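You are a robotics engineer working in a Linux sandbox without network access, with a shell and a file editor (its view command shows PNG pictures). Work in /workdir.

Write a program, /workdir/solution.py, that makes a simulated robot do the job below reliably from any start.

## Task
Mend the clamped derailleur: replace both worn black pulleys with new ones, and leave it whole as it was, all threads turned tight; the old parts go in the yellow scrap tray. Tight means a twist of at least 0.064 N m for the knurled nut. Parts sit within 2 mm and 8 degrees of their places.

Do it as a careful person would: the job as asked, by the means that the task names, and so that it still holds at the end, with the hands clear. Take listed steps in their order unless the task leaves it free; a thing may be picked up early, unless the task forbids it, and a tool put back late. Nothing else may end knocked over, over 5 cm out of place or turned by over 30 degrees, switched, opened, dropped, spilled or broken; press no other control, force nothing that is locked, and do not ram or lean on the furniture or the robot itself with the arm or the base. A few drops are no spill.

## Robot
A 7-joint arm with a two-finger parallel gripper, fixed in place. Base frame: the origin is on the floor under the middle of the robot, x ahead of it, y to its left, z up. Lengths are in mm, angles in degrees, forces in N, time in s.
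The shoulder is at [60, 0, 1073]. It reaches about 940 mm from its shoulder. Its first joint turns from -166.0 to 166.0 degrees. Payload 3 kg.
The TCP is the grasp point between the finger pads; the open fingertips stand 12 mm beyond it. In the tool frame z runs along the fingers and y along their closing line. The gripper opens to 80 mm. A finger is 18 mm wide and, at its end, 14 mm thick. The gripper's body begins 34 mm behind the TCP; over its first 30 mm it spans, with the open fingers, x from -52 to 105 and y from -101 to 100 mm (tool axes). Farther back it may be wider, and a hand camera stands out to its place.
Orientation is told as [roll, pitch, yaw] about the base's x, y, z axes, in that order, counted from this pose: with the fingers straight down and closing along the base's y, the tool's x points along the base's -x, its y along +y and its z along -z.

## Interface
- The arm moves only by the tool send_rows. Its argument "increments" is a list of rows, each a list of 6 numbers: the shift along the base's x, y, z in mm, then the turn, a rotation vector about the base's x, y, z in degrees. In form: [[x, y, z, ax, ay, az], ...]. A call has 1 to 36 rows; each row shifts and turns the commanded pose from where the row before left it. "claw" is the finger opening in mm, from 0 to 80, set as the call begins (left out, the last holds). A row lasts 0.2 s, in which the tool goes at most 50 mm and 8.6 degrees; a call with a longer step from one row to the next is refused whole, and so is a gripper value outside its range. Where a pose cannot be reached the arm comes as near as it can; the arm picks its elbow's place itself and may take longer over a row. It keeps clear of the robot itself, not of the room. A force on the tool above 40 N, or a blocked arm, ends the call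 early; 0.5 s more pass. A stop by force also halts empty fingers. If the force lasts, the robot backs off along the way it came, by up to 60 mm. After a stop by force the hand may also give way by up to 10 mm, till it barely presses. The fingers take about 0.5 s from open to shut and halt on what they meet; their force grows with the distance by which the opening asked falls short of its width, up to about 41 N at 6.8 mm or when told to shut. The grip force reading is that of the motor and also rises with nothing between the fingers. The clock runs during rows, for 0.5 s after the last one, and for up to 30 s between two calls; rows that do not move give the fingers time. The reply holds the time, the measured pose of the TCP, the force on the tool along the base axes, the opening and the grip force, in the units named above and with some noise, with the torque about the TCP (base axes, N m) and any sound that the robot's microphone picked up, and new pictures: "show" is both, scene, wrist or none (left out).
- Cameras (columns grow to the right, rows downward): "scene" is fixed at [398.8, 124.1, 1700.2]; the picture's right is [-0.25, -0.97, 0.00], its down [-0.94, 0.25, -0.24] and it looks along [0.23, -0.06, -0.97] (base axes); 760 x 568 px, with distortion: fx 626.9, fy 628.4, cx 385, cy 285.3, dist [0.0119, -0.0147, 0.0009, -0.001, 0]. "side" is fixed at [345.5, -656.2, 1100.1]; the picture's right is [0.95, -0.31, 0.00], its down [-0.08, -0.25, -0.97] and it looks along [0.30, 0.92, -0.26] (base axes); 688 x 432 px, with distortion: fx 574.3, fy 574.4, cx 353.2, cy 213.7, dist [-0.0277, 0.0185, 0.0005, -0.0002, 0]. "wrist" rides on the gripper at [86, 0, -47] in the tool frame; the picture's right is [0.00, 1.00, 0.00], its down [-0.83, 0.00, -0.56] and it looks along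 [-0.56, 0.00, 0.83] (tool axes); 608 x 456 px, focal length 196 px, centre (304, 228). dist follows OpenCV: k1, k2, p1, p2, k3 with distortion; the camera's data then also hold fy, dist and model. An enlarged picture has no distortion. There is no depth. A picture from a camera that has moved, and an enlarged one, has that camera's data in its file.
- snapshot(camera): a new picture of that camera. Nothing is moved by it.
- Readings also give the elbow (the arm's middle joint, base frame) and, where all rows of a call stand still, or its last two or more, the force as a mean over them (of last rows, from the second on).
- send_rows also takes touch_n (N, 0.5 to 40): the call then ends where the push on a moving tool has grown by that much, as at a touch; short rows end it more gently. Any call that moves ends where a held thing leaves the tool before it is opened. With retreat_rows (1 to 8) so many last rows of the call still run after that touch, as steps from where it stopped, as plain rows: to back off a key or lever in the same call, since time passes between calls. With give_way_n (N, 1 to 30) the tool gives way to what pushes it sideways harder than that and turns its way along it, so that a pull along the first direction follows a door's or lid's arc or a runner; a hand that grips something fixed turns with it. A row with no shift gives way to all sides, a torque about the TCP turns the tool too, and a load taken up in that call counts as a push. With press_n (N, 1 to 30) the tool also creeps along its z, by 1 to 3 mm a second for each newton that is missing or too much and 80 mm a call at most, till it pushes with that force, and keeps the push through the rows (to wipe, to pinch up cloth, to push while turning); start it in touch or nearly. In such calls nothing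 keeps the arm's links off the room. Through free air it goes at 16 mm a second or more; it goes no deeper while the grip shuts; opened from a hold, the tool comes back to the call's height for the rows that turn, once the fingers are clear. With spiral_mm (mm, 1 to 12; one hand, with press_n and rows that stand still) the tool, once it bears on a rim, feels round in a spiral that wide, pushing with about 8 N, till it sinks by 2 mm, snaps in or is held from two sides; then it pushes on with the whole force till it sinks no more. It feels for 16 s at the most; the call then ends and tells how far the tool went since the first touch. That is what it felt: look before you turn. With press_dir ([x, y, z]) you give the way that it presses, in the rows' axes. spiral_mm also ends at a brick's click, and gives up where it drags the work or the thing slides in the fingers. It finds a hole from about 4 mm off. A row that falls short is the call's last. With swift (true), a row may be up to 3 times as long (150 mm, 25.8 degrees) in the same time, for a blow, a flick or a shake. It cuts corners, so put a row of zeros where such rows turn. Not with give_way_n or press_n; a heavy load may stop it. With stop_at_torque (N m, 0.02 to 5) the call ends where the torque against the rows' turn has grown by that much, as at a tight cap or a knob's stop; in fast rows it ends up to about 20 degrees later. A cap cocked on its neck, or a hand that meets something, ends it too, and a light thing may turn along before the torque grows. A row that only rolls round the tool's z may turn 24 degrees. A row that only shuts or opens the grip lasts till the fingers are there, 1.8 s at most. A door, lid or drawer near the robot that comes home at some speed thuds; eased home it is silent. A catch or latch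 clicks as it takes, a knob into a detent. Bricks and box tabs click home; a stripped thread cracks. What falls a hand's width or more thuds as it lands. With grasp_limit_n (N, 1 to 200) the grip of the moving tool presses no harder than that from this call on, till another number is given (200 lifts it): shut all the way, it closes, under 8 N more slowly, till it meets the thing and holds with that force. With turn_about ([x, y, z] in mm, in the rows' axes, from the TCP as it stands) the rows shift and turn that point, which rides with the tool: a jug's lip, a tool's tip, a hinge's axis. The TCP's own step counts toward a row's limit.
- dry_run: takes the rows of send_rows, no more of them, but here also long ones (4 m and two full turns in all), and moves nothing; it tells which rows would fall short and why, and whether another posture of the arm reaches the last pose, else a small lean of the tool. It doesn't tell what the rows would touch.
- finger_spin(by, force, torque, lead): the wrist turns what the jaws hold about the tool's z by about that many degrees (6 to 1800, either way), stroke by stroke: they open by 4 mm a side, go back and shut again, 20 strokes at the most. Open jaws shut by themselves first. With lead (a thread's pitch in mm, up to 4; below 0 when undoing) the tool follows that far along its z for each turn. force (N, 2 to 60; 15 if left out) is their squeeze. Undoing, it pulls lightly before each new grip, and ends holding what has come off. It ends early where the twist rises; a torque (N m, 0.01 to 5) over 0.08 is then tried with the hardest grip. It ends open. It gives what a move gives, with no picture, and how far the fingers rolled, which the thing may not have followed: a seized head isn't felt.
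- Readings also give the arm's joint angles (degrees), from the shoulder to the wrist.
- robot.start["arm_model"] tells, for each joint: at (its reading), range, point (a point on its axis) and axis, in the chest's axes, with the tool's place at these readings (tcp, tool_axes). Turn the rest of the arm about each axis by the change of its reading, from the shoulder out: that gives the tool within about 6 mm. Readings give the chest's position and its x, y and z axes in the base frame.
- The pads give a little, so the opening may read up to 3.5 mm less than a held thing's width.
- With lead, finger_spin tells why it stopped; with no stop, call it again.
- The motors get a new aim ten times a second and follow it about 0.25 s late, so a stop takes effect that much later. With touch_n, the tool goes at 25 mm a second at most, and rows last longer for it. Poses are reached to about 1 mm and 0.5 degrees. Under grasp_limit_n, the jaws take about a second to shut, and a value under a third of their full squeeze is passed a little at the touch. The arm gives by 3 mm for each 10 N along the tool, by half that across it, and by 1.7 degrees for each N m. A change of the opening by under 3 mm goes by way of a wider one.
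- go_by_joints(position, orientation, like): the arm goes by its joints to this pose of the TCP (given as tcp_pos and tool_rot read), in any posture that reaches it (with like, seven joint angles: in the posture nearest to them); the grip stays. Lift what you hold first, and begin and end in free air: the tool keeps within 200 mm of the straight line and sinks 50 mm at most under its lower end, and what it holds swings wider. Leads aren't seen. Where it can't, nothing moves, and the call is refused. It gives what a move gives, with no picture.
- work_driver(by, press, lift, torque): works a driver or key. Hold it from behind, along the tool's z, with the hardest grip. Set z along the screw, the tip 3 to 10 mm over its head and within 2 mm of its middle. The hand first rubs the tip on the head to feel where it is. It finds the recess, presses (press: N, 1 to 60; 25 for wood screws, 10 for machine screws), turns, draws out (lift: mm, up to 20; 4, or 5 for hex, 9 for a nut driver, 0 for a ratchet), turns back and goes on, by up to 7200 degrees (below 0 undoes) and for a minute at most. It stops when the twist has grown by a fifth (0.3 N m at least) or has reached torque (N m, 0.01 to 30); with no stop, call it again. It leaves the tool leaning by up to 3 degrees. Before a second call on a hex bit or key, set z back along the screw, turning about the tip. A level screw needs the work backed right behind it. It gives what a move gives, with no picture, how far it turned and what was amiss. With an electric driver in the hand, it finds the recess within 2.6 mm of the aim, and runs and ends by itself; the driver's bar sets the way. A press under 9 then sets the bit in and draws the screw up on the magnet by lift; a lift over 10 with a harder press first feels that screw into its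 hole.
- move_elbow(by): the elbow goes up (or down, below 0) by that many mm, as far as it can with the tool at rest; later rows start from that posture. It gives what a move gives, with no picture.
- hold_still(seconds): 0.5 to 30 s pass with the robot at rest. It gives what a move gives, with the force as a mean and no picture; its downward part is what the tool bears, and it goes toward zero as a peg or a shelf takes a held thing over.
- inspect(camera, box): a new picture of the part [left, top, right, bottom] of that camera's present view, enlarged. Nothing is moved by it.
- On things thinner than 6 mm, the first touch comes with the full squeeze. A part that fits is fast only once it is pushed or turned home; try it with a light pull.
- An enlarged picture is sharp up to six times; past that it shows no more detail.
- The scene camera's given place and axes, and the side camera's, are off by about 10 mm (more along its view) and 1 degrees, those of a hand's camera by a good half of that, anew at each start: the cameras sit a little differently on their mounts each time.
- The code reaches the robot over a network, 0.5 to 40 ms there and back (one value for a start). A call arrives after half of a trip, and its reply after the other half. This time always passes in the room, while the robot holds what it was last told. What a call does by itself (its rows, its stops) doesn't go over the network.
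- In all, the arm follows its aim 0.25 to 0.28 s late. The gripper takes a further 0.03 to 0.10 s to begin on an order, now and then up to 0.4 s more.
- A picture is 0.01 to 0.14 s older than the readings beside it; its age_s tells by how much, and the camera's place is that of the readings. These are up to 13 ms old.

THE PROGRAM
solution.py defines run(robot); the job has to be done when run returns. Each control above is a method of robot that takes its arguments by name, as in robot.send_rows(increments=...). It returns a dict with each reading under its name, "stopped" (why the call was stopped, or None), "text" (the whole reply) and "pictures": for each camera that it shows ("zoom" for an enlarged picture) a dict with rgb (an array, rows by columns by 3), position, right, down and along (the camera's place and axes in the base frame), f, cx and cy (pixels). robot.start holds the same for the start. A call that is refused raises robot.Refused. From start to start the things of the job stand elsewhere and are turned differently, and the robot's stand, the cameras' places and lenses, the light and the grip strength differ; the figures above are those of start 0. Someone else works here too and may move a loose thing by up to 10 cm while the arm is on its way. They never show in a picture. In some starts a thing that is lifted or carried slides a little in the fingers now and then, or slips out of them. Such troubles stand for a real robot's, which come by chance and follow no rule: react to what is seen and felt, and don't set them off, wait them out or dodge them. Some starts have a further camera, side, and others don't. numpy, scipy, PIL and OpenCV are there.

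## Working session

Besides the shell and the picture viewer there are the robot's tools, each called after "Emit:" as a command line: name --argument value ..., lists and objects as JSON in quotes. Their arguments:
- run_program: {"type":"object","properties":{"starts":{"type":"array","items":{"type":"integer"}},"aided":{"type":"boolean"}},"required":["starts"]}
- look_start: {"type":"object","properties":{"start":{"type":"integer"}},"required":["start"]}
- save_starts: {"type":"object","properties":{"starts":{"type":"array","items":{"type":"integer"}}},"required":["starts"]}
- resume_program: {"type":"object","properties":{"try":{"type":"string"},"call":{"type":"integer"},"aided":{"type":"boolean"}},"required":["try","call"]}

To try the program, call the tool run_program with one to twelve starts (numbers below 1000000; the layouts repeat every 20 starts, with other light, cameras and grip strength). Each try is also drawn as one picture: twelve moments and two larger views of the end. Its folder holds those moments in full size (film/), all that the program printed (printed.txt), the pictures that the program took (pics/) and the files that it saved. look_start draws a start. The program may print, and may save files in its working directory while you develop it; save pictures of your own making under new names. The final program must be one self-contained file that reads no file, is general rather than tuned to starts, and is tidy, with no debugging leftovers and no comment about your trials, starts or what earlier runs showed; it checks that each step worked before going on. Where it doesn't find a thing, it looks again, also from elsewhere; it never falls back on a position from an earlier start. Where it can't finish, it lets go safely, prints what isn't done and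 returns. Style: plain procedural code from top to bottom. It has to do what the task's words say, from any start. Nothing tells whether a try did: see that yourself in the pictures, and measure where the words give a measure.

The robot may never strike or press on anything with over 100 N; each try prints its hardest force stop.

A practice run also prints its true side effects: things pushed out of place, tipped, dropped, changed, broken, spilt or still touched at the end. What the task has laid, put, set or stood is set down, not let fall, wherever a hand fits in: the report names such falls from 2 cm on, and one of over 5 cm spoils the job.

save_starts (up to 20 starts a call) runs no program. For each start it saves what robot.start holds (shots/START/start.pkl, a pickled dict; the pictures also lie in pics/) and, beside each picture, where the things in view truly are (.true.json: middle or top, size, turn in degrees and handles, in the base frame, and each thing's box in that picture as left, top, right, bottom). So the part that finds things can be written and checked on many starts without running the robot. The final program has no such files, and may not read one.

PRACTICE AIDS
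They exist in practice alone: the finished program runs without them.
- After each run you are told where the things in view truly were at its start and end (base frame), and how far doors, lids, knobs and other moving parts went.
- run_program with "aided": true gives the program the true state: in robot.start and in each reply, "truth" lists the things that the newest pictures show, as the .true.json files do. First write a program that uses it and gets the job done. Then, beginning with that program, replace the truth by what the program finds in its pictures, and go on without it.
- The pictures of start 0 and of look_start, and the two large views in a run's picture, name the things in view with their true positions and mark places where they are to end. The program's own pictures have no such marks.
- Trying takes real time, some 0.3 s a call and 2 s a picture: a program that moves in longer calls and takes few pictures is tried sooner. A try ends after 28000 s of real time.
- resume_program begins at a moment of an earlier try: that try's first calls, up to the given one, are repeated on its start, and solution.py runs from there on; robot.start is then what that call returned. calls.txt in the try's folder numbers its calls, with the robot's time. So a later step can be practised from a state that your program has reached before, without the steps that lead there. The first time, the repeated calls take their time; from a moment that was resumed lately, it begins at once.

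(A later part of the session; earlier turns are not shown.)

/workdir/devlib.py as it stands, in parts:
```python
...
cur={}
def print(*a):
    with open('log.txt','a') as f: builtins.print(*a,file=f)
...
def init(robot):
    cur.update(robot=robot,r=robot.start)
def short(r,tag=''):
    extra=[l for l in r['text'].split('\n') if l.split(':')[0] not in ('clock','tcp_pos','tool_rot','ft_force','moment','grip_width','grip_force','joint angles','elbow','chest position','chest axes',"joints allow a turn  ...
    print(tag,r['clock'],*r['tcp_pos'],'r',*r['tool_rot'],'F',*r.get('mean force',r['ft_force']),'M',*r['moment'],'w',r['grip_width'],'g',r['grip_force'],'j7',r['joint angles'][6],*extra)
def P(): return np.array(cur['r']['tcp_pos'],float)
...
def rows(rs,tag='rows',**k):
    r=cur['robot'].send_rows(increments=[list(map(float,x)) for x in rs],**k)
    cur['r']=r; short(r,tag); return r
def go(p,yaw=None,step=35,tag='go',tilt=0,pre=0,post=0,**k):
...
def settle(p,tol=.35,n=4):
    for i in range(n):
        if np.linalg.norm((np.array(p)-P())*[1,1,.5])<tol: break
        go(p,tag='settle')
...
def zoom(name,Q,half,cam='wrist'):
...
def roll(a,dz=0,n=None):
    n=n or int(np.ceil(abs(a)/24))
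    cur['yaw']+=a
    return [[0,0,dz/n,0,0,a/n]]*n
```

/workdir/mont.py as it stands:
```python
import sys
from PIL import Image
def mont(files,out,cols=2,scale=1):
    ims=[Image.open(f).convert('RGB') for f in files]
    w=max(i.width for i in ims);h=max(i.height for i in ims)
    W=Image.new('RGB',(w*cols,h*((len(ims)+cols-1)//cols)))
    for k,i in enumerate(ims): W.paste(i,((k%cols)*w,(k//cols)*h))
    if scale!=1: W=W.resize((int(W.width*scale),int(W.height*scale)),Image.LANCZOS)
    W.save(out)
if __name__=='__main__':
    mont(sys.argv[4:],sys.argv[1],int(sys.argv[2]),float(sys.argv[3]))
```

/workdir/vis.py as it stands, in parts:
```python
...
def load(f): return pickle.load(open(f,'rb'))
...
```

```bash
cd /workdir && tail -32 runs/006_start0/calls.txt | cut -c1-150; sed -n 15,100p runs/006_start0/log.txt | grep -E "turn|back|strokes" | cut -c1-130 | awk 'NR%4==1 || NR>40' | head -40
```

```text
269 389.9 s send_rows
270 390.9 s send_rows
271 392.0 s send_rows
272 393.9 s send_rows
273 394.8 s send_rows
274 395.6 s send_rows
275 396.3 s send_rows
276 397.0 s send_rows
277 397.8 s send_rows
278 397.8 s inspect
279 400.0 s send_rows
280 406.2 s send_rows
281 407.2 s send_rows
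282 407.9 s send_rows
283 407.9 s inspect
284 410.7 s send_rows
285 412.4 s send_rows
286 412.4 s inspect
287 414.9 s send_rows
288 415.8 s send_rows
289 416.5 s send_rows
290 417.3 s send_rows
291 418.0 s send_rows
292 418.9 s send_rows
293 420.1 s send_rows
294 421.8 s send_rows
295 422.5 s send_rows
296 423.2 s send_rows
297 424.0 s send_rows
298 424.0 s inspect
299 425.5 s send_rows
300 425.6 s inspect
turn 38.7 668.3 131.0 807.3 r -0.1 -0.3 135.4 F 0.1 1.6 0.6 M -0.12 -0.02 -0.01 w 14.3 g 41.1 j7 -118.5
turn 46.3 668.2 130.7 807.7 r -0.1 -0.1 135.4 F 0.0 0.1 0.3 M 0.02 -0.01 0.02 w 13.9 g 41.0 j7 -118.8
turn 54.1 668.2 131.1 808.0 r 0.0 -0.2 134.9 F 1.0 -0.5 -0.1 M -0.01 0.0 0.01 w 13.8 g 41.1 j7 -117.7
turn 61.8 667.9 131.2 808.2 r 0.0 -0.2 135.0 F -3.8 1.2 1.4 M -0.01 -0.06 -0.03 w 13.8 g 40.8 j7 -117.6
turn 69.2 668.0 131.1 808.9 r 0.1 -0.2 135.2 F 0.4 2.5 0.9 M 0.01 0.0 -0.01 w 13.8 g 41.2 j7 -117.9
turn 76.8 667.7 131.3 808.8 r 0.0 -0.3 135.2 F -2.5 2.3 0.3 M -0.01 -0.02 0.01 w 13.8 g 41.2 j7 -117.8
turn 84.2 667.7 131.1 809.8 r 0.1 -0.2 135.0 F -3.0 2.7 0.6 M -0.03 -0.02 0.01 w 13.9 g 41.0 j7 -118.2
turn 92.2 668.8 130.5 810.4 r -0.1 -0.1 135.1 F 1.4 -0.2 0.2 M -0.07 0.01 0.01 w 13.6 g 41.1 j7 -117.7
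turn 99.5 667.6 131.7 810.3 r 0.1 -0.3 135.3 F -2.5 2.7 1.2 M 0.04 -0.02 0.02 w 13.8 g 40.0 j7 -118.6
turn 107.9 668.4 130.9 809.8 r -0.3 -0.2 135.0 F -0.5 0.2 -2.4 M 0.04 -0.08 0.01 w 13.9 g 41.1 j7 -118.2
turnpull 117.0 667.8 131.2 809.9 r 0.1 -0.2 135.2 F 2.31 2.95 -4.39 M 0.03 -0.02 0.01 w 14.1 g 40.9 j7 -117.7
back 119.3 668.9 130.2 811.1 r 0.2 -0.3 44.4 F -0.2 -0.1 0.1 M -0.02 0.01 0.03 w 20.9 g 0.1 j7 -37.7
turnpull 121.5 668.0 131.3 811.1 r 0.2 -0.3 135.0 F 0.68 3.97 -7.63 M 0.03 -0.03 0.03 w 13.7 g 40.3 j7 -117.1
back 123.8 668.0 130.1 811.3 r -0.1 -0.2 44.5 F -0.6 0.0 -1.1 M 0.01 0.0 -0.01 w 20.6 g 0.2 j7 -36.9
turnpull 126.0 668.5 131.0 811.4 r 0.0 -0.1 135.0 F 1.39 0.68 -7.48 M 0.0 -0.03 0.04 w 13.8 g 41.2 j7 -116.4
back 128.3 668.6 130.7 811.3 r 0.1 -0.2 44.4 F -0.6 -0.6 -0.2 M 0.02 0.04 0.01 w 21.0 g 0.0 j7 -36.5
turnpull 130.5 667.8 129.9 814.1 r -0.1 -0.1 135.1 F -0.14 0.34 -0.15 M -0.02 0.01 -0.03 w 13.9 g 40.9 j7 -116.2
strokes 24
turn 148.7 668.2 59.3 807.5 r 0.3 -0.2 135.2 F -0.3 -1.9 -0.3 M 0.02 -0.05 -0.01 w 13.9 g 40.5 j7 -121.1
back 150.8 668.4 59.2 806.4 r 0.2 0.0 44.8 F -0.1 0.2 -0.1 M -0.02 0.02 -0.01 w 21.0 g 0.0 j7 -42.7
turn 152.6 667.7 59.4 807.4 r 0.3 -0.2 135.5 F -3.3 0.4 -0.4 M 0.02 -0.02 0.01 w 14.0 g 41.0 j7 -120.9
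back 154.3 668.3 59.5 808.1 r 0.4 -0.4 44.5 F -0.5 0.4 0.2 M 0.01 0.0 0.01 w 20.9 g 0.2 j7 -42.5
turn 156.0 667.6 59.4 807.9 r 0.2 -0.2 135.2 F -2.5 2.1 1.5 M -0.03 0.03 0.0 w 14.2 g 41.0 j7 -121.5
back 158.1 668.9 59.1 807.6 r 0.3 -0.2 44.8 F 1.0 0.5 0.1 M -0.03 0.03 0.0 w 20.9 g 0.1 j7 -42.4
turn 159.8 667.6 59.6 807.9 r 0.1 -0.4 135.3 F -4.4 0.9 2.2 M -0.03 0.05 0.01 w 14.0 g 41.0 j7 -121.5
```

```bash
cd /workdir && cat > body.py <<'EOF'
def things(name,tr): return [np.array(t.get('centre') or t['top']) for t in tr if t['name']==name]
def nutz(tag,A):
    r=cur['robot'].inspect(camera='wrist',box=[250,240,358,321])
    Image.fromarray(r['pictures']['zoom']['rgb']).save(tag+'.png')
    print('   truth',[t for t in r['truth'] if t['name']=='knurled nut' and np.linalg.norm(np.array(t['centre'][:2])-A[:2])<30])
def run(robot):
    init(robot); cur['yaw']=135.
    A=np.array([668,131,0.]); B=np.array([668,59,0.])
    for S,Q,mode in ((A,np.array([572,84,745.]),0),(B,np.array([517,80,745.]),1)):
        go([*P()[:2],835]); go([*Q[:2],835],135,claw=26); go([*Q[:2],780]); settle([*Q[:2],780])
        go([*Q[:2],755],step=10,touch_n=6); settle([*Q[:2],753.7]); rows([Z],'shut',claw=0)
        go([*Q[:2],835]); go([*S[:2],835]); go([*S[:2],818]); settle([*S[:2],817]); nutz(f'over{mode}',S)
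        go([*S[:2],806],step=2,touch_n=3,tag='insert'); nutz(f'touch{mode}',S)
        if mode==0:
            for i in range(34):
                r=rows([Z]+roll(-90,-.2)+[Z,Z],'turn',claw=0,press_n=3,stop_at_torque=.08)
                cur['yaw']=r['tool_rot'][2]
                if i%4==0 or r['stopped']: nutz(f'a{i}',S)
                if r['stopped'] and i>10: break
                rows([Z]+roll(135-cur['yaw']),'back',claw=21)
            for i in range(6):
                r=rows(roll(-4,n=2)+[Z]*5,'tight'); nutz('tight',S)
                if abs(r['moment'][2])>.13: break
            rows([Z],'open',claw=21)
        else:
            for i in range(4):
                r=robot.finger_spin(by=-720,force=15,torque=.1,lead=.8); cur['r']=r; short(r,'spin'); nutz(f'b{i}',S)
                if r['stopped']: break
            cur['yaw']=r['tool_rot'][2]
    go(P()+[0,0,40]); zoom('end',(A+B)/2+[0,0,795],70)
EOF
cat devlib.py body.py > solution.py
```

```text
(no output)
```

Emit:
resume_program --try "006_start0" --call 284 --aided true

```text
start 0: the program ran to its end; ended at 728 s after 98 calls; force stops 0; side effects: none; picture: runs/008_start0/film.png
truly, at the start (base frame, mm): cage plate middle [668.0, 95.0, 795.0], turned -90.0 degrees; new red pulley middle [536.0, -18.0, 762.0], turned -89.0 degrees; new red pulley middle [537.0, -94.0, 762.0], turned -89.0 degrees; knurled nut middle [668.0, 131.0, 798.0], turned -90.0 degrees; knurled nut middle [668.0, 59.0, 798.0], turned -90.0 degrees; worn black pulley middle [668.0, 131.0, 787.0], turned -90.0 degrees; worn black pulley middle [668.0, 59.0, 787.0], turned -90.0 degrees; yellow scrap tray top [639.0, 225.0, 747.0], turned -5.0 degrees; yellow scrap tray middle [639.0, 226.0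, 756.0], turned -5.0 degrees
truly, at the end (base frame, mm): cage plate middle [668.0, 95.0, 795.0], turned -90.0 degrees; new red pulley middle [668.0, 131.0, 787.0], turned -90.0 degrees; new red pulley middle [668.0, 59.0, 787.0], turned -90.0 degrees; knurled nut middle [668.0, 131.0, 801.0], turned 109.0 degrees; knurled nut middle [668.0, 60.0, 803.0], turned 132.0 degrees; worn black pulley middle [640.0, 251.0, 750.0], turned -51.0 degrees; worn black pulley middle [636.0, 198.0, 752.0], turned -50.0 degrees; yellow scrap tray top [638.0, 224.0, 747.0], turned -5.0 degrees; peg board middle [585.0, -56.0, 751.0], turned -90.0 degrees; yellow scrap tray middle [638.0, 225.0, 756.0], turned -5.0 degrees; shiny twenty-five-tooth sprocket middle [705.0, -190.0, 799.0], turned -90.0 degrees; shiny eighteen-tooth sprocket middle [656.0, -190.0, 785.0], turned -90.0 degrees; shiny fourteen-tooth sprocket middle [608.0, -190.0, 777.0], turned -90.0 degrees; shiny twenty-two-tooth sprocket middle [753.0, -190.0, 793.0], turned -90.0 degrees; slotted block middle [703.0, -190.0, 751.0], turned -90.0 degrees; leaflet middle [946.0, 48.0, 873.0], turned -91.0 degrees
```

```bash
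cd /workdir && cut -c1-330 runs/008_start0/log.txt | grep -v -E "^(go|settle|back)" | sed -e 's/the commanded pose.*//' -e "s/'name': 'knurled nut', //" -e "s/'size.*'yaw/'yaw/" -e "s/, 'box.*//" | cut -c1-250
```

```text
shut 418.9 572.1 84.1 753.6 r 0.4 -0.1 134.7 F 0.09 0.02 -0.01 M -0.02 0.02 0.03 w 14.1 g 41.1 j7 -107.2
   truth [{'centre': [669.0, 130.0, 809.0], 'yaw': -77.0, 'tilt': 0, 'foot_top_z': [804.0, 814.0]}]
insert 427.0 668.1 131.1 811.8 r 0.0 0.0 135.1 F -1.3 -0.2 -0.6 M -0.04 0.0 -0.02 w 14.1 g 41.4 j7 -109.2 stopped in row 5: the force on the tool changed by as much as was asked; 
   truth [{'centre': [668.0, 131.0, 803.0], 'yaw': -77.0, 'tilt': 0, 'foot_top_z': [798.0, 808.0]}]
turn 429.5 668.2 131.1 811.6 r -0.1 -0.2 44.5 F -0.24 0.94 3.2 M 0.01 0.0 -0.04 w 14.1 g 41.5 j7 -29.5
   truth [{'centre': [668.0, 131.0, 803.0], 'yaw': -167.0, 'tilt': 0, 'foot_top_z': [798.0, 808.0]}]
turn 434.4 667.8 130.9 810.4 r 0.2 0.1 45.1 F -0.98 0.14 3.14 M 0.0 0.03 -0.02 w 13.8 g 41.3 j7 -29.7
turn 439.4 667.1 130.5 808.9 r 0.1 0.1 45.2 F -4.42 -1.29 3.62 M 0.01 -0.01 0.0 w 14.0 g 40.4 j7 -29.3
turn 444.4 667.8 131.1 806.9 r 0.0 -0.1 44.9 F -0.72 0.37 2.73 M -0.02 -0.03 0.02 w 14.1 g 41.3 j7 -28.6
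turn 448.1 668.1 131.0 805.3 r -0.1 0.0 101.5 F -0.5 1.5 0.5 M -0.08 0.04 0.07 w 14.1 g 40.9 j7 -77.8 stopped in row 4: the torque grew by the amount asked; 
   truth [{'centre': [668.0, 131.0, 802.0], 'yaw': -110.0, 'tilt': 0, 'foot_top_z': [797.0, 807.0]}]
turn 453.1 668.3 131.4 805.3 r 0.0 0.0 44.4 F 0.22 2.31 3.24 M 0.02 0.06 -0.01 w 14.1 g 41.4 j7 -27.7
turn 456.8 668.2 130.9 805.2 r -0.1 0.1 119.1 F 0.4 0.5 0.9 M -0.03 0.01 0.0 w 13.7 g 41.2 j7 -92.7 stopped in row 3: the torque grew by the amount asked; 
   truth [{'centre': [668.0, 131.0, 802.0], 'yaw': 143.0, 'tilt': 0, 'foot_top_z': [797.0, 807.0]}]
turn 460.7 667.2 130.8 805.4 r 0.0 0.1 45.6 F -4.26 -1.06 3.28 M 0.02 0.01 -0.05 w 14.3 g 40.9 j7 -28.5 stopped in row 7: the torque grew by the amount asked; 
   truth [{'centre': [668.0, 131.0, 802.0], 'yaw': 54.0, 'tilt': 0, 'foot_top_z': [797.0, 807.0]}]
turn 465.7 667.5 131.1 805.4 r 0.1 0.1 45.2 F -0.29 -0.17 3.03 M -0.02 -0.02 -0.05 w 14.3 g 41.4 j7 -28.0
   truth [{'centre': [668.0, 131.0, 802.0], 'yaw': -35.0, 'tilt': 0, 'foot_top_z': [797.0, 807.0]}]
turn 469.7 667.9 131.4 805.1 r 0.1 0.0 51.4 F 1.2 0.9 1.7 M -0.04 -0.05 0.01 w 13.9 g 41.0 j7 -33.1 stopped in row 6: the torque grew by the amount asked; 
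   truth [{'centre': [668.0, 131.0, 801.0], 'yaw': -119.0, 'tilt': 0, 'foot_top_z': [796.0, 806.0]}]
turn 474.0 667.8 131.2 805.1 r 0.0 -0.1 80.8 F 0.6 2.3 0.3 M -0.05 0.03 0.04 w 14.4 g 40.8 j7 -58.6 stopped in row 5: the torque grew by the amount asked; 
   truth [{'centre': [668.0, 131.0, 801.0], 'yaw': -173.0, 'tilt': 0, 'foot_top_z': [796.0, 806.0]}]
turn 478.5 667.9 131.6 805.1 r -0.1 -0.1 80.0 F 0.0 3.7 1.3 M -0.12 0.08 0.04 w 13.8 g 40.8 j7 -57.8 stopped in row 5: the torque grew by the amount asked; 
   truth [{'centre': [668.0, 131.0, 801.0], 'yaw': 133.0, 'tilt': 0, 'foot_top_z': [796.0, 806.0]}]
tight 480.8 667.9 131.6 805.1 r -0.1 -0.1 76.2 F -0.25 0.05 0.25 M -0.02 -0.02 0.01 w 13.8 g 40.5 j7 -54.4
   truth [{'centre': [668.0, 131.0, 801.0], 'yaw': 129.0, 'tilt': 0, 'foot_top_z': [796.0, 806.0]}]
tight 483.0 668.0 131.6 805.1 r 0.0 0.0 72.0 F 0.24 0.23 -0.23 M -0.01 0.05 -0.01 w 13.8 g 40.9 j7 -50.7
   truth [{'centre': [668.0, 131.0, 801.0], 'yaw': 125.0, 'tilt': 0, 'foot_top_z': [796.0, 806.0]}]
tight 485.3 668.0 131.6 805.1 r 0.0 0.0 67.9 F 1.51 2.57 -0.08 M 0.05 -0.01 0.03 w 13.8 g 41.0 j7 -47.1
   truth [{'centre': [668.0, 131.0, 801.0], 'yaw': 121.0, 'tilt': 0, 'foot_top_z': [796.0, 806.0]}]
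tight 487.5 668.0 131.6 805.1 r 0.0 0.0 64.1 F 0.39 -0.18 -0.09 M -0.02 0.01 0.02 w 13.8 g 41.1 j7 -43.8
   truth [{'centre': [668.0, 131.0, 801.0], 'yaw': 117.0, 'tilt': 0, 'foot_top_z': [796.0, 806.0]}]
tight 489.7 668.0 131.6 805.1 r 0.0 0.0 60.1 F -0.17 0.38 0.04 M -0.03 -0.01 0.04 w 13.8 g 41.2 j7 -40.3
   truth [{'centre': [668.0, 131.0, 801.0], 'yaw': 113.0, 'tilt': 0, 'foot_top_z': [796.0, 806.0]}]
tight 491.9 668.1 131.6 805.1 r 0.0 0.0 56.1 F -0.28 -0.65 0.03 M -0.05 -0.03 0.05 w 13.8 g 41.2 j7 -36.8
   truth [{'centre': [668.0, 131.0, 801.0], 'yaw': 109.0, 'tilt': 0, 'foot_top_z': [796.0, 806.0]}]
open 493.1 668.0 131.6 805.1 r 0.0 0.0 56.1 F -0.42 -0.2 -0.09 M 0.01 0.01 0.03 w 21.0 g 0.0 j7 -36.8
shut 506.2 517.1 80.2 752.9 r 0.0 0.5 135.3 F 0.0 0.29 -0.02 M 0.01 0.0 -0.02 w 13.9 g 40.6 j7 -101.4
   truth [{'centre': [668.0, 59.0, 810.0], 'yaw': -123.0, 'tilt': 0, 'foot_top_z': [805.0, 815.0]}]
insert 514.5 668.0 59.2 810.8 r 0.1 0.2 135.0 F -0.5 0.7 0.1 M 0.0 -0.04 0.0 w 13.9 g 40.8 j7 -114.2 stopped in row 5: the force on the tool changed by as much as was asked; 
   truth [{'centre': [668.0, 59.0, 803.0], 'yaw': -123.0, 'tilt': 0, 'foot_top_z': [798.0, 808.0]}]
spin 581.6 668.0 59.8 812.0 r 0.2 -0.1 140.2 F -0.2 -0.12 -0.04 M 0.0 0.03 -0.02 w 23.7 g 0.0 j7 -117.7 fingers rolled: -720.0 strokes: 9
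   truth [{'centre': [668.0, 60.0, 803.0], 'yaw': 131.0, 'tilt': 0, 'foot_top_z': [798.0, 808.0]}]
spin 630.2 667.4 59.5 812.3 r 0.7 -0.2 141.5 F -0.09 0.02 -0.08 M 0.0 0.0 -0.01 w 24.3 g 0.1 j7 -118.3 fingers rolled: -720.0 strokes: 6
   truth [{'centre': [668.0, 59.0, 803.0], 'yaw': 129.0, 'tilt': 0, 'foot_top_z': [798.0, 808.0]}]
spin 679.2 668.2 59.9 812.5 r 0.5 -0.8 142.4 F -0.04 -0.22 -0.19 M -0.02 -0.01 0.01 w 23.6 g 0.0 j7 -119.8 fingers rolled: -720.0 strokes: 6
   truth [{'centre': [668.0, 60.0, 803.0], 'yaw': 131.0, 'tilt': 0, 'foot_top_z': [798.0, 808.0]}]
spin 727.1 668.3 59.6 812.3 r 1.5 -0.7 143.6 F 0.07 -0.26 -0.01 M 0.01 -0.02 -0.01 w 23.6 g 0.1 j7 -120.4 fingers rolled: -720.0 strokes: 5
   truth [{'centre': [668.0, 60.0, 803.0], 'yaw': 132.0, 'tilt': 0, 'foot_top_z': [798.0, 808.0]}]
  pic end ('new', 668, 131, 787, -90, 0) ('new', 668, 59, 787, -90, 0)
```

```bash
cd /workdir && cat > body.py <<'EOF'
def things(name,tr): return [np.array(t.get('centre') or t['top']) for t in tr if t['name']==name]
def nutz(tag,A):
    r=cur['robot'].inspect(camera='wrist',box=[250,240,358,321])
    Image.fromarray(r['pictures']['zoom']['rgb']).save(tag+'.png')
    print('   truth',[(t['centre'],t['yaw'],t['tilt']) for t in r['truth'] if t['name']=='knurled nut' and np.linalg.norm(np.array(t['centre'][:2])-A[:2])<30])
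def mz(n=4):
    v=[cur['robot'].hold_still(seconds=.5)['moment'][2] for i in range(n)]
    print('   mz',v,round(np.mean(v),3)); return np.mean(v)
def run(robot):
    init(robot); cur['yaw']=135.
    A=np.array([668,131,0.]); B=np.array([668,59,0.])
    for S,Q,mode in ((A,np.array([572,84,745.]),0),(B,np.array([517,80,745.]),1)):
        go([*P()[:2],835]); go([*Q[:2],835],135,claw=26); go([*Q[:2],780]); settle([*Q[:2],780])
        go([*Q[:2],755],step=10,touch_n=6); settle([*Q[:2],753.7]); rows([Z],'shut',claw=0)
        go([*Q[:2],835]); go([*S[:2],835]); go([*S[:2],818]); settle([*S[:2],817]); nutz(f'over{mode}',S)
        go([*S[:2],806],step=2,touch_n=3,tag='insert'); nutz(f'touch{mode}',S)
        cl=[11.5,0][mode]
        for i in range(30):
            r=rows([Z]+roll(-90,-1.2 if i<3 else -.3),'turn',claw=cl)
            if i%6==0 or i>21: nutz(f'a{i}',S)
            if i>20 and abs(mz())>.1: break
            rows([Z,[0,0,max(806.7,811-.2*i)-P()[2],0,0,0]]+roll(135-cur['yaw']),'back',claw=21)
        print(robot.hold_still(seconds=3)['text'])
        rows([Z,[0,0,806.7-P()[2],0,0,0]]+roll(135-cur['yaw']),'back',claw=21)
        rows([Z],'shut',claw=0); mz(8)
        for i in range(8):
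            r=rows(roll(-4,n=2),'tight'); mz(); nutz('tight',S)
        rows([Z],'open',claw=21)
    go(P()+[0,0,40]); zoom('end',(A+B)/2+[0,0,795],70)
EOF
cat devlib.py body.py > solution.py
```

```text
(no output)
```

Emit:
resume_program --try "006_start0" --call 284 --aided true

```text
start 0: the program crashed; ended at 586 s after 132 calls; force stops 0; side effects: none; picture: runs/009_start0/film.png
truly, at the start (base frame, mm): cage plate middle [668.0, 95.0, 795.0], turned -90.0 degrees; new red pulley middle [536.0, -18.0, 762.0], turned -89.0 degrees; new red pulley middle [537.0, -94.0, 762.0], turned -89.0 degrees; knurled nut middle [668.0, 131.0, 798.0], turned -90.0 degrees; knurled nut middle [668.0, 59.0, 798.0], turned -90.0 degrees; worn black pulley middle [668.0, 131.0, 787.0], turned -90.0 degrees; worn black pulley middle [668.0, 59.0, 787.0], turned -90.0 degrees; yellow scrap tray top [639.0, 225.0, 747.0], turned -5.0 degrees; yellow scrap tray middle [639.0, 226.0, 756.0], turned -5.0 degrees
truly, at the end (base frame, mm): cage plate middle [668.0, 95.0, 795.0], turned -89.0 degrees; new red pulley middle [668.0, 131.0, 787.0], turned -89.0 degrees; new red pulley middle [668.0, 59.0, 787.0], turned -89.0 degrees; knurled nut middle [668.0, 131.0, 798.0], turned -157.0 degrees; knurled nut middle [518.0, 80.0, 745.0], turned -123.0 degrees; worn black pulley middle [640.0, 251.0, 750.0], turned -51.0 degrees; worn black pulley middle [636.0, 198.0, 752.0], turned -50.0 degrees; yellow scrap tray top [638.0, 224.0, 747.0], turned -5.0 degrees; yellow scrap tray middle [638.0, 225.0, 756.0], turned -5.0 degrees; peg board middle [585.0, -56.0, 751.0], turned -90.0 degrees; leaflet middle [946.0, 48.0, 873.0], turned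 -91.0 degrees; shiny eighteen-tooth sprocket middle [656.0, -190.0, 785.0], turned -90.0 degrees; shiny twenty-five-tooth sprocket middle [705.0, -190.0, 799.0], turned -90.0 degrees; slotted block middle [703.0, -190.0, 751.0], turned -90.0 degrees; shiny fourteen-tooth sprocket middle [608.0, -190.0, 777.0], turned -90.0 degrees; shiny twenty-two-tooth sprocket middle [753.0, -190.0, 793.0], turned -90.0 degrees
Traceback (most recent call last):
  File "solution.py", line 84, in run
    rows([Z,[0,0,806.7-P()[2],0,0,0]]+roll(135-cur['yaw']),'back',claw=21)
                                      ~~~~^^^^^^^^^^^^^^^^
  File "solution.py", line 60, in roll
    return [[0,0,dz/n,0,0,a/n]]*n
                 ~~^~
ZeroDivisionError: division by zero
```

```bash
cd /workdir && cut -c1-330 runs/009_start0/log.txt | grep -v -E "^(go|settle|back)" | sed -e 's/the commanded pose.*//' | cut -c1-250
```

```text
shut 421.2 572.3 84.0 754.3 r -0.1 -0.2 135.0 F 0.18 -0.11 -0.07 M 0.04 0.02 0.01 w 13.7 g 41.0 j7 -107.8
   truth [([668.0, 131.0, 808.0], -78.0, 0)]
insert 429.7 667.8 131.2 812.6 r 0.0 -0.3 135.0 F -0.2 0.5 -4.2 M -0.04 0.0 0.01 w 13.7 g 41.4 j7 -109.4 stopped in row 4: the force on the tool changed by as much as was asked; 
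   truth [([668.0, 131.0, 803.0], -77.0, 0)]
turn 431.6 667.8 130.9 812.9 r 0.0 0.3 45.6 F -0.4 1.1 -0.2 M 0.0 0.03 -0.03 w 14.2 g 14.3 j7 -30.2
   truth [([668.0, 131.0, 803.0], -166.0, 0)]
turn 435.7 667.6 131.0 810.3 r 0.1 0.2 44.8 F 2.0 2.2 0.9 M 0.01 0.06 0.01 w 14.4 g 16.5 j7 -29.1
turn 439.4 667.7 130.8 810.2 r 0.3 -0.1 44.7 F -0.3 -0.5 2.1 M -0.01 -0.08 0.0 w 14.6 g 16.5 j7 -29.9
turn 443.1 667.9 131.4 809.8 r 0.0 -0.1 44.9 F -0.6 -0.2 0.8 M -0.04 -0.03 -0.04 w 14.6 g 16.1 j7 -29.2
turn 446.8 667.6 131.1 809.8 r 0.0 0.0 44.7 F 0.9 2.4 -0.1 M 0.07 -0.02 -0.03 w 14.3 g 16.3 j7 -29.4
turn 450.4 667.6 131.1 809.7 r 0.2 -0.3 44.5 F -0.4 2.3 2.5 M 0.03 0.07 -0.01 w 14.3 g 16.7 j7 -29.2
turn 454.2 667.5 130.7 809.6 r 0.0 0.0 44.9 F -0.2 -0.7 -0.3 M -0.02 -0.03 0.04 w 14.4 g 16.5 j7 -29.6
   truth [([668.0, 131.0, 802.0], 14.0, 0)]
turn 458.2 667.6 131.1 809.1 r 0.0 -0.2 44.6 F -0.1 -0.1 -0.2 M 0.01 0.0 0.02 w 14.1 g 16.4 j7 -28.8
turn 462.2 667.5 131.0 809.6 r 0.1 -0.1 44.8 F -0.5 0.7 0.8 M 0.04 0.0 -0.01 w 14.3 g 16.1 j7 -29.6
turn 466.0 667.8 131.3 809.1 r 0.1 -0.1 44.7 F -0.2 1.8 3.0 M 0.01 -0.04 -0.01 w 14.1 g 16.0 j7 -29.1
turn 469.4 667.5 130.8 808.3 r 0.3 0.0 44.8 F -1.6 1.7 1.0 M 0.03 0.03 0.02 w 14.4 g 16.2 j7 -29.7
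turn 473.1 667.5 130.9 809.0 r 0.1 -0.2 44.4 F -0.5 1.2 2.5 M 0.01 0.04 0.01 w 14.4 g 16.6 j7 -28.8
turn 476.9 667.9 131.2 808.4 r 0.0 0.0 44.8 F 0.1 -0.4 -0.2 M 0.03 0.01 0.0 w 14.2 g 16.3 j7 -29.4
   truth [([668.0, 131.0, 801.0], -166.0, 0)]
turn 481.0 667.5 130.8 807.8 r 0.0 0.1 44.7 F 1.7 2.7 1.0 M 0.04 0.01 0.0 w 14.2 g 16.6 j7 -28.8
turn 484.7 667.9 131.0 807.9 r 0.0 0.0 44.5 F 0.1 0.1 -1.4 M -0.02 -0.03 0.0 w 14.1 g 16.3 j7 -29.1
turn 488.3 667.9 131.3 808.1 r 0.0 -0.1 44.7 F -1.7 0.4 0.0 M -0.06 -0.03 0.0 w 14.4 g 15.8 j7 -28.9
turn 492.0 667.7 131.1 806.7 r 0.2 -0.2 44.3 F 2.4 2.5 -0.4 M 0.01 0.01 0.02 w 14.4 g 15.8 j7 -29.3
turn 495.3 667.9 131.5 808.2 r 0.2 0.0 44.7 F 1.0 2.6 -0.4 M 0.01 0.01 -0.02 w 14.4 g 15.9 j7 -29.0
turn 499.0 667.7 130.8 807.3 r 0.1 -0.2 44.5 F 0.3 0.9 -0.5 M -0.03 -0.02 0.0 w 14.4 g 16.3 j7 -29.2
   truth [([668.0, 131.0, 799.0], 13.0, 0)]
turn 502.9 667.9 131.0 807.3 r 0.1 0.2 44.5 F -0.2 3.3 1.1 M 0.04 0.04 -0.05 w 14.5 g 16.3 j7 -28.6
turn 507.2 667.7 131.0 806.5 r 0.1 0.0 44.9 F -1.1 0.3 0.5 M 0.01 -0.06 0.0 w 14.4 g 16.5 j7 -28.7
turn 510.8 667.9 131.2 806.1 r 0.1 0.1 44.8 F -0.6 0.1 -0.6 M -0.04 -0.04 -0.01 w 14.5 g 15.7 j7 -28.2
   mz [0.01, -0.02, 0.01, 0.0] 0.0
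turn 518.6 667.4 130.9 807.2 r -0.1 -0.2 44.6 F -0.4 0.3 0.7 M -0.01 -0.05 -0.01 w 14.5 g 16.7 j7 -28.5
   truth [([668.0, 131.0, 799.0], 14.0, 0)]
   mz [-0.05, 0.02, 0.01, -0.01] -0.008
turn 526.8 667.8 131.3 806.2 r 0.1 -0.1 44.7 F 0.1 -1.0 2.9 M -0.03 0.02 0.0 w 14.3 g 15.9 j7 -28.3
   truth [([668.0, 131.0, 798.0], -76.0, 0)]
   mz [0.01, 0.0, 0.02, -0.01] 0.005
turn 534.9 667.4 130.6 805.6 r 0.2 -0.2 44.7 F -0.7 -0.7 -0.7 M -0.02 -0.04 -0.06 w 14.2 g 16.4 j7 -28.1
   truth [([668.0, 131.0, 798.0], -148.0, 0)]
   mz [-0.02, -0.02, 0.01, 0.03] 0.0
turn 543.0 667.0 130.4 807.1 r 0.0 0.0 44.6 F -2.3 -0.8 -0.2 M -0.02 0.02 -0.02 w 14.0 g 15.3 j7 -28.5
   truth [([668.0, 131.0, 798.0], -157.0, 0)]
   mz [-0.02, -0.01, -0.08, -0.05] -0.04
turn 551.2 666.9 130.2 805.6 r 0.1 0.3 44.8 F -3.4 -0.9 1.5 M -0.01 0.07 -0.01 w 14.0 g 16.4 j7 -28.3
   truth [([668.0, 131.0, 798.0], -157.0, 0)]
   mz [0.0, 0.01, 0.01, 0.01] 0.008
turn 559.5 667.4 130.9 805.8 r 0.1 0.2 44.7 F -3.0 0.0 0.0 M -0.04 -0.02 0.03 w 14.1 g 16.3 j7 -27.9
   truth [([668.0, 131.0, 798.0], -157.0, 0)]
   mz [-0.01, 0.02, 0.03, 0.01] 0.012
turn 567.6 667.7 130.9 806.9 r 0.0 0.0 45.0 F 0.0 0.5 -0.3 M 0.0 0.0 -0.02 w 14.1 g 16.3 j7 -28.6
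   truth [([668.0, 131.0, 798.0], -157.0, 0)]
   mz [-0.04, -0.07, -0.03, -0.06] -0.05
turn 575.8 667.5 130.7 806.2 r 0.1 0.1 44.8 F -4.4 0.2 0.3 M -0.02 0.04 0.05 w 13.9 g 15.5 j7 -28.2
   truth [([668.0, 131.0, 798.0], -157.0, 0)]
   mz [0.03, 0.02, 0.05, 0.0] 0.025
clock: 585.7
tcp_pos: [667.2, 130.7, 805.9]
tool_rot: [0.3, 0.1, 134.9]
ft_force: [0.2, 0.5, -0.1]
mean force: [0.15, -0.05, 0.03]
moment: [-0.01, 0.03, -0.02]
grip_width: 21.4
grip_force: 0.0
joint angles: [-11.1, 38.3, 23.8, 109.7, -24.8, 37.3, -106.7]
elbow: [316.9, -17.6, 1272.7]
chest position: [-0.2, -0.1, 1073.1]
chest axes: [[1.0, 0.0, 0.0], [0.0, 1.0, 0.0], [0.0, 0.0, 1.0]]
```

```bash
cd /workdir && tail -3 runs/009_start0/calls.txt && cat > body.py <<'EOF'
def nutz(tag,A):
    r=cur['robot'].inspect(camera='wrist',box=[250,240,358,321])
    Image.fromarray(r['pictures']['zoom']['rgb']).save(tag+'.png')
    print('   truth',[(t['centre'],t['yaw'],t['tilt']) for t in r['truth'] if t['name']=='knurled nut' and np.linalg.norm(np.array(t['centre'][:2])-A[:2])<30])
def mz(n=4):
    v=[cur['robot'].hold_still(seconds=.5)['moment'][2] for i in range(n)]
    print('   mz',v,round(np.mean(v),3)); return np.mean(v)
def back(): 
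    rows([Z,[0,0,806.7-P()[2],0,0,0]]+roll(135-cur['r']['tool_rot'][2]+.01),'back',claw=21)
def run(robot):
    init(robot); cur['yaw']=135.
    S=np.array([668,131,0.])
    for cl,tqs in ((11.5,(.08,.1,.13,.16,.2,.25)),(0,(.1,.15,.2,.3,.45,.6))):
        for tq in tqs:
            back(); rows([Z,Z],'shut',claw=cl)
            r=rows(roll(-60,n=20),f'tight{tq}',stop_at_torque=tq); mz(3); nutz('tight',S)
    rows([Z],'open',claw=21)
    go(P()+[0,0,40])
EOF
cat devlib.py body.py > solution.py
```

```text
414 580.2 s hold_still
415 582.2 s send_rows
416 585.7 s hold_still
```

Emit:
resume_program --try "009_start0" --call 416 --aided true

```text
start 0: the program ran to its end; ended at 712 s after 86 calls; force stops 0; side effects: none; picture: runs/010_start0/film.png
truly, at the start (base frame, mm): cage plate middle [668.0, 95.0, 795.0], turned -90.0 degrees; new red pulley middle [536.0, -18.0, 762.0], turned -89.0 degrees; new red pulley middle [537.0, -94.0, 762.0], turned -89.0 degrees; knurled nut middle [668.0, 131.0, 798.0], turned -90.0 degrees; knurled nut middle [668.0, 59.0, 798.0], turned -90.0 degrees; worn black pulley middle [668.0, 131.0, 787.0], turned -90.0 degrees; worn black pulley middle [668.0, 59.0, 787.0], turned -90.0 degrees; yellow scrap tray top [639.0, 225.0, 747.0], turned -5.0 degrees; yellow scrap tray middle [639.0, 226.0, 756.0], turned -5.0 degrees
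truly, at the end (base frame, mm): cage plate middle [668.0, 95.0, 795.0], turned -89.0 degrees; new red pulley middle [668.0, 131.0, 787.0], turned -89.0 degrees; new red pulley middle [668.0, 59.0, 787.0], turned -89.0 degrees; knurled nut middle [668.0, 131.0, 798.0], turned -159.0 degrees; knurled nut middle [518.0, 80.0, 745.0], turned -123.0 degrees; worn black pulley middle [640.0, 251.0, 750.0], turned -51.0 degrees; worn black pulley middle [636.0, 198.0, 752.0], turned -50.0 degrees; yellow scrap tray top [638.0, 224.0, 747.0], turned -5.0 degrees; yellow scrap tray middle [638.0, 225.0, 756.0], turned -5.0 degrees; peg board middle [585.0, -56.0, 751.0], turned -90.0 degrees; leaflet middle [946.0, 48.0, 873.0], turned -91.0 degrees; shiny twenty-five-tooth sprocket middle [705.0, -190.0, 799.0], turned -90.0 degrees; shiny eighteen-tooth sprocket middle [656.0, -190.0, 785.0], turned -90.0 degrees; shiny fourteen-tooth sprocket middle [608.0, -190.0, 777.0], turned -90.0 degrees; shiny twenty-two-tooth sprocket middle [753.0, -190.0, 793.0], turned -90.0 degrees; slotted block middle [703.0, -190.0, 751.0], turned -90.0 degrees
```

```bash
cd /workdir && cut -c1-430 runs/010_start0/log.txt | grep -v -E "^(go|settle|back|shut)" | sed -e 's/the commanded pose.*//' | cut -c1-250
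```

```text
tight0.08 591.3 668.1 130.8 807.0 r -0.2 0.0 123.3 F 0.3 -0.7 0.3 M 0.03 -0.09 -0.01 w 14.4 g 17.4 j7 -96.5 stopped in row 5: the torque grew by the amount asked; 
   mz [-0.04, -0.04, -0.02] -0.033
   truth [([668.0, 131.0, 798.0], -159.0, 0)]
tight0.1 599.9 668.0 131.0 807.3 r 0.0 0.1 118.8 F 0.3 -0.6 -0.2 M -0.02 0.01 -0.01 w 14.1 g 17.1 j7 -92.3 stopped in row 6: the torque grew by the amount asked; 
   mz [0.07, 0.05, 0.03] 0.05
   truth [([668.0, 131.0, 798.0], -159.0, 0)]
tight0.13 612.6 667.9 130.9 806.7 r 0.0 -0.1 75.2 F -0.5 -0.3 0.5 M -0.01 0.01 0.03 w 14.3 g 16.7 j7 -54.2
   mz [0.04, 0.05, 0.03] 0.04
   truth [([668.0, 131.0, 798.0], -159.0, 0)]
tight0.16 624.6 668.0 131.2 806.6 r 0.1 0.0 74.8 F -1.9 -2.5 -0.2 M -0.02 0.04 -0.02 w 14.2 g 16.8 j7 -53.7
   mz [0.07, 0.04, 0.05] 0.053
   truth [([668.0, 131.0, 798.0], -159.0, 0)]
tight0.2 635.8 667.9 131.2 806.8 r 0.0 0.2 75.3 F 0.5 -0.1 0.1 M 0.04 0.05 0.07 w 14.1 g 16.8 j7 -53.8
   mz [0.02, 0.01, 0.02] 0.017
   truth [([668.0, 131.0, 798.0], -159.0, 0)]
tight0.25 647.4 667.9 131.4 806.5 r 0.0 0.2 74.9 F -0.6 -0.7 -0.7 M 0.03 0.02 0.04 w 14.1 g 17.5 j7 -53.3
   mz [0.0, 0.04, 0.01] 0.017
   truth [([668.0, 131.0, 798.0], -159.0, 0)]
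tight0.1 654.6 668.1 131.2 806.5 r 0.0 0.2 134.3 F -1.0 -0.7 -0.2 M -0.08 -0.01 -0.04 w 13.7 g 40.6 j7 -105.4 stopped in row 2: the torque grew by the amount asked; 
   mz [-0.03, -0.01, 0.04] 0.0
   truth [([668.0, 131.0, 798.0], -157.0, 0)]
tight0.15 661.6 668.1 131.1 806.5 r 0.0 0.2 131.8 F 0.5 0.1 -0.4 M -0.07 0.02 -0.01 w 13.6 g 41.1 j7 -103.3 stopped in row 3: the torque grew by the amount asked; 
   mz [0.02, -0.01, -0.02] -0.003
   truth [([668.0, 131.0, 798.0], -157.0, 0)]
tight0.2 669.7 668.0 131.2 807.4 r 0.0 0.1 122.8 F 0.1 -0.2 0.0 M -0.01 -0.02 -0.07 w 13.8 g 40.9 j7 -95.4 stopped in row 5: the torque grew by the amount asked; 
   mz [-0.13, -0.07, -0.07] -0.09
   truth [([668.0, 131.0, 798.0], -158.0, 0)]
tight0.3 682.6 667.9 131.1 807.3 r 0.0 0.1 75.3 F 0.0 -0.9 2.5 M 0.04 0.03 0.11 w 13.6 g 41.0 j7 -53.7
   mz [0.12, 0.08, 0.1] 0.1
   truth [([668.0, 131.0, 798.0], -159.0, 0)]
tight0.45 693.6 668.2 131.7 806.1 r 0.0 0.0 74.9 F 0.2 -0.5 0.8 M -0.01 -0.09 0.17 w 13.9 g 40.2 j7 -53.2
   mz [0.16, 0.14, 0.15] 0.15
   truth [([668.0, 131.0, 798.0], -159.0, 0)]
tight0.6 704.4 667.8 130.8 807.2 r 0.0 -0.1 75.1 F -2.0 -2.4 0.3 M 0.01 -0.03 0.15 w 13.9 g 40.8 j7 -53.4
   mz [0.08, 0.1, 0.1] 0.093
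   truth [([668.0, 131.0, 798.0], -159.0, 0)]
open 708.7 668.3 131.2 807.3 r 0.0 0.0 75.0 F -0.41 -0.43 -0.27 M -0.01 -0.01 -0.01 w 21.1 g 0.1 j7 -53.3
```

```bash
cd /workdir && python3 mont.py pics/m2.png 4 0.5 $(for i in 1 2 3 4 5 6 7 8 9 10 11 12 13 14 15 16; do ls shots/$i/pics/*scene.png; done); python3 - <<'EOF'
import pickle,json,glob
for i in range(20):
    s=pickle.load(open(f'/workdir/shots/{i}/start.pkl','rb'))
    t=json.load(open(glob.glob(f'/workdir/shots/{i}/pics/*scene.true.json')[0]))['things']
    pl=[x for x in t if x['name']=='cage plate']
    print(i,s['tcp_pos'],s['tool_rot'],s['chest position'],s['joint angles'][6],list(s['pictures']),s['pictures']['scene']['rgb'].shape,pl and (pl[0]['centre'],pl[0]['yaw']))
print(s.keys()); print({k:v for k,v in s['pictures']['scene'].items() if k!='rgb'}); print(s['arm_model'])
EOF
```

```text
0 [331.5, 242.1, 1052.4] [0.0, 0.0, 0.0] [-0.2, -0.1, 1073.1] 41.3 ['scene', 'wrist', 'side'] (568, 760, 3) ([668.0, 95.0, 795.0], -90.0)
1 [255.4, 293.5, 1022.1] [0.0, 0.0, 0.0] [-0.1, 0.1, 1073.0] 56.2 ['scene', 'wrist', 'side'] (568, 760, 3) ([618.0, 195.0, 795.0], -90.0)
2 [400.2, 91.8, 1087.1] [0.0, 0.0, 0.0] [-0.0, -0.2, 1073.1] 15.0 ['scene', 'wrist', 'side'] (568, 760, 3) ([618.0, 145.0, 795.0], -90.0)
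3 [409.3, 318.5, 1019.7] [0.0, 0.0, 0.0] [0.1, 0.0, 1073.1] 42.3 ['scene', 'wrist', 'side'] (568, 760, 3) ([668.0, 195.0, 795.0], -90.0)
4 [355.5, -126.7, 1066.6] [0.0, 0.0, 0.0] [-0.1, 0.1, 1073.1] -15.6 ['scene', 'wrist', 'side'] (568, 760, 3) ([504.0, -370.0, 795.0], -135.0)
5 [266.0, 312.8, 1040.7] [0.0, 0.0, 0.0] [-0.1, 0.0, 1073.2] 56.4 ['scene', 'wrist', 'side'] (568, 760, 3) ([668.0, 195.0, 795.0], -90.0)
6 [381.5, 168.4, 1055.2] [0.0, 0.0, 0.0] [-0.0, -0.1, 1073.0] 26.7 ['scene', 'wrist', 'side'] (568, 760, 3) ([668.0, 195.0, 795.0], -90.0)
7 [421.7, 239.7, 1024.7] [0.0, 0.0, 0.0] [0.1, -0.2, 1073.0] 33.5 ['scene', 'wrist', 'side'] (568, 760, 3) ([618.0, 195.0, 795.0], -90.0)
8 [411.2, -214.7, 1048.9] [0.0, 0.0, 0.0] [0.0, -0.1, 1072.9] -20.5 ['scene', 'wrist', 'side'] (568, 760, 3) ([718.0, 195.0, 795.0], -90.0)
9 [390.3, 288.4, 1029.4] [0.0, 0.0, 0.0] [-0.0, -0.1, 1072.9] 41.0 ['scene', 'wrist', 'side'] (568, 760, 3) ([370.0, 646.0, 795.0], -45.0)
10 [395.7, -166.8, 1101.2] [0.0, 0.0, 0.0] [0.0, -0.0, 1073.0] -25.6 ['scene', 'wrist', 'side'] (568, 760, 3) ([618.0, 245.0, 795.0], -90.0)
11 [391.9, 286.0, 1068.2] [0.0, 0.0, 0.0] [-0.1, 0.1, 1073.1] 40.6 ['scene', 'wrist', 'side'] (568, 760, 3) ([668.0, 245.0, 795.0], -90.0)
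12 [412.0, -21.2, 1042.8] [0.0, 0.0, 0.0] [-0.2, -0.1, 1073.1] -3.0 ['scene', 'wrist', 'side'] (568, 760, 3) ([618.0, 395.0, 795.0], -90.0)
13 [293.7, 375.3, 1029.2] [0.0, 0.0, 0.0] [0.1, 0.1, 1073.0] 57.9 ['scene', 'wrist', 'side'] (568, 760, 3) ([618.0, 295.0, 795.0], -90.0)
14 [397.2, 2.7, 1081.8] [0.0, 0.0, 0.0] [-0.1, 0.0, 1073.0] 2.7 ['scene', 'wrist', 'side'] (568, 760, 3) ([618.0, 195.0, 795.0], -90.0)
15 [147.0, -442.7, 1001.9] [0.0, 0.0, 0.0] [-0.1, 0.1, 1072.8] -78.4 ['scene', 'wrist', 'side'] (568, 760, 3) ([540.0, -334.0, 795.0], -135.0)
16 [372.0, 311.3, 1030.9] [0.0, 0.0, 0.0] [-0.1, 0.2, 1073.0] 44.8 ['scene', 'wrist', 'side'] (568, 760, 3) ([370.0, 646.0, 795.0], -45.0)
17 [411.6, 132.1, 1038.4] [0.0, 0.0, 0.0] [-0.0, 0.0, 1073.0] 20.1 ['scene', 'wrist', 'side'] (568, 760, 3) ([668.0, 245.0, 795.0], -90.0)
18 [356.0, -157.4, 1041.9] [0.0, 0.0, 0.0] [0.0, -0.1, 1073.1] -27.6 ['scene', 'wrist', 'side'] (568, 760, 3) ([718.0, 295.0, 795.0], -90.0)
19 [433.6, 217.8, 1055.6] [0.0, 0.0, 0.0] [0.2, 0.1, 1073.0] 29.8 ['scene', 'wrist', 'side'] (568, 760, 3) ([299.0, 646.0, 795.0], -45.0)
dict_keys(['stopped', 'text', 'clock', 'tcp_pos', 'tool_rot', 'ft_force', 'moment', 'grip_width', 'grip_force', 'joint angles', 'elbow', 'chest position', 'chest axes', 'pictures', 'arm_model'])
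{'position': array([  49.5,  494.1, 1670.8]), 'right': array([ 0.0974, -0.9952,  0.    ]), 'down': array([-0.9391, -0.0919, -0.3312]), 'along': array([ 0.3297,  0.0323, -0.9436]), 'f': 654.4, 'cx': 385.0, 'cy': 285.3, 'fy': 656.0, 'dist': array([ 0.0119, -0.0147,  0.0009, -0.001 ,  0.    ]), 'model': 'radial', 'age_s': 0.101}
{'at': [28.56, -18.85, 1.61, 141.28, 0.62, 57.56, 29.75], 'range': [[-164.0, 164.0], [-99.0, 99.0], [-164.0, 164.0], [6.0, 174.0], [-164.0, 164.0], [-33.0, 179.0], [-209.0, 119.0]], 'point': [[60.0, 0.0, 0.0], [60.0, 0.0, 0.0], [-29.7, -48.8, 299.0], [37.7, -9.5, 325.7], [357.1, 174.1, 189.4], [357.1, 174.1, 189.4], [433.5, 217.8, 82.4]], 'axis': [[0.0, 0.0, 1.0], [-0.4782, 0.8783, 0.0], [-0.2838, -0.1545, 0.9463], [-0.5013, 0.8652, -0.0091], [0.7328, 0.419, -0.5362], [-0.4963, 0.8681, 0.0], [0.0001, 0.0001, -1.0]], 'slides': [False, False, False, False, False, False, False], 'tcp': [433.5, 217.8, -17.6], 'tool_axes': [[-1.0, -0.0001, -0.0001], [-0.0001, 1.0, 0.0001], [0.0001, 0.0001, -1.0]]}
```

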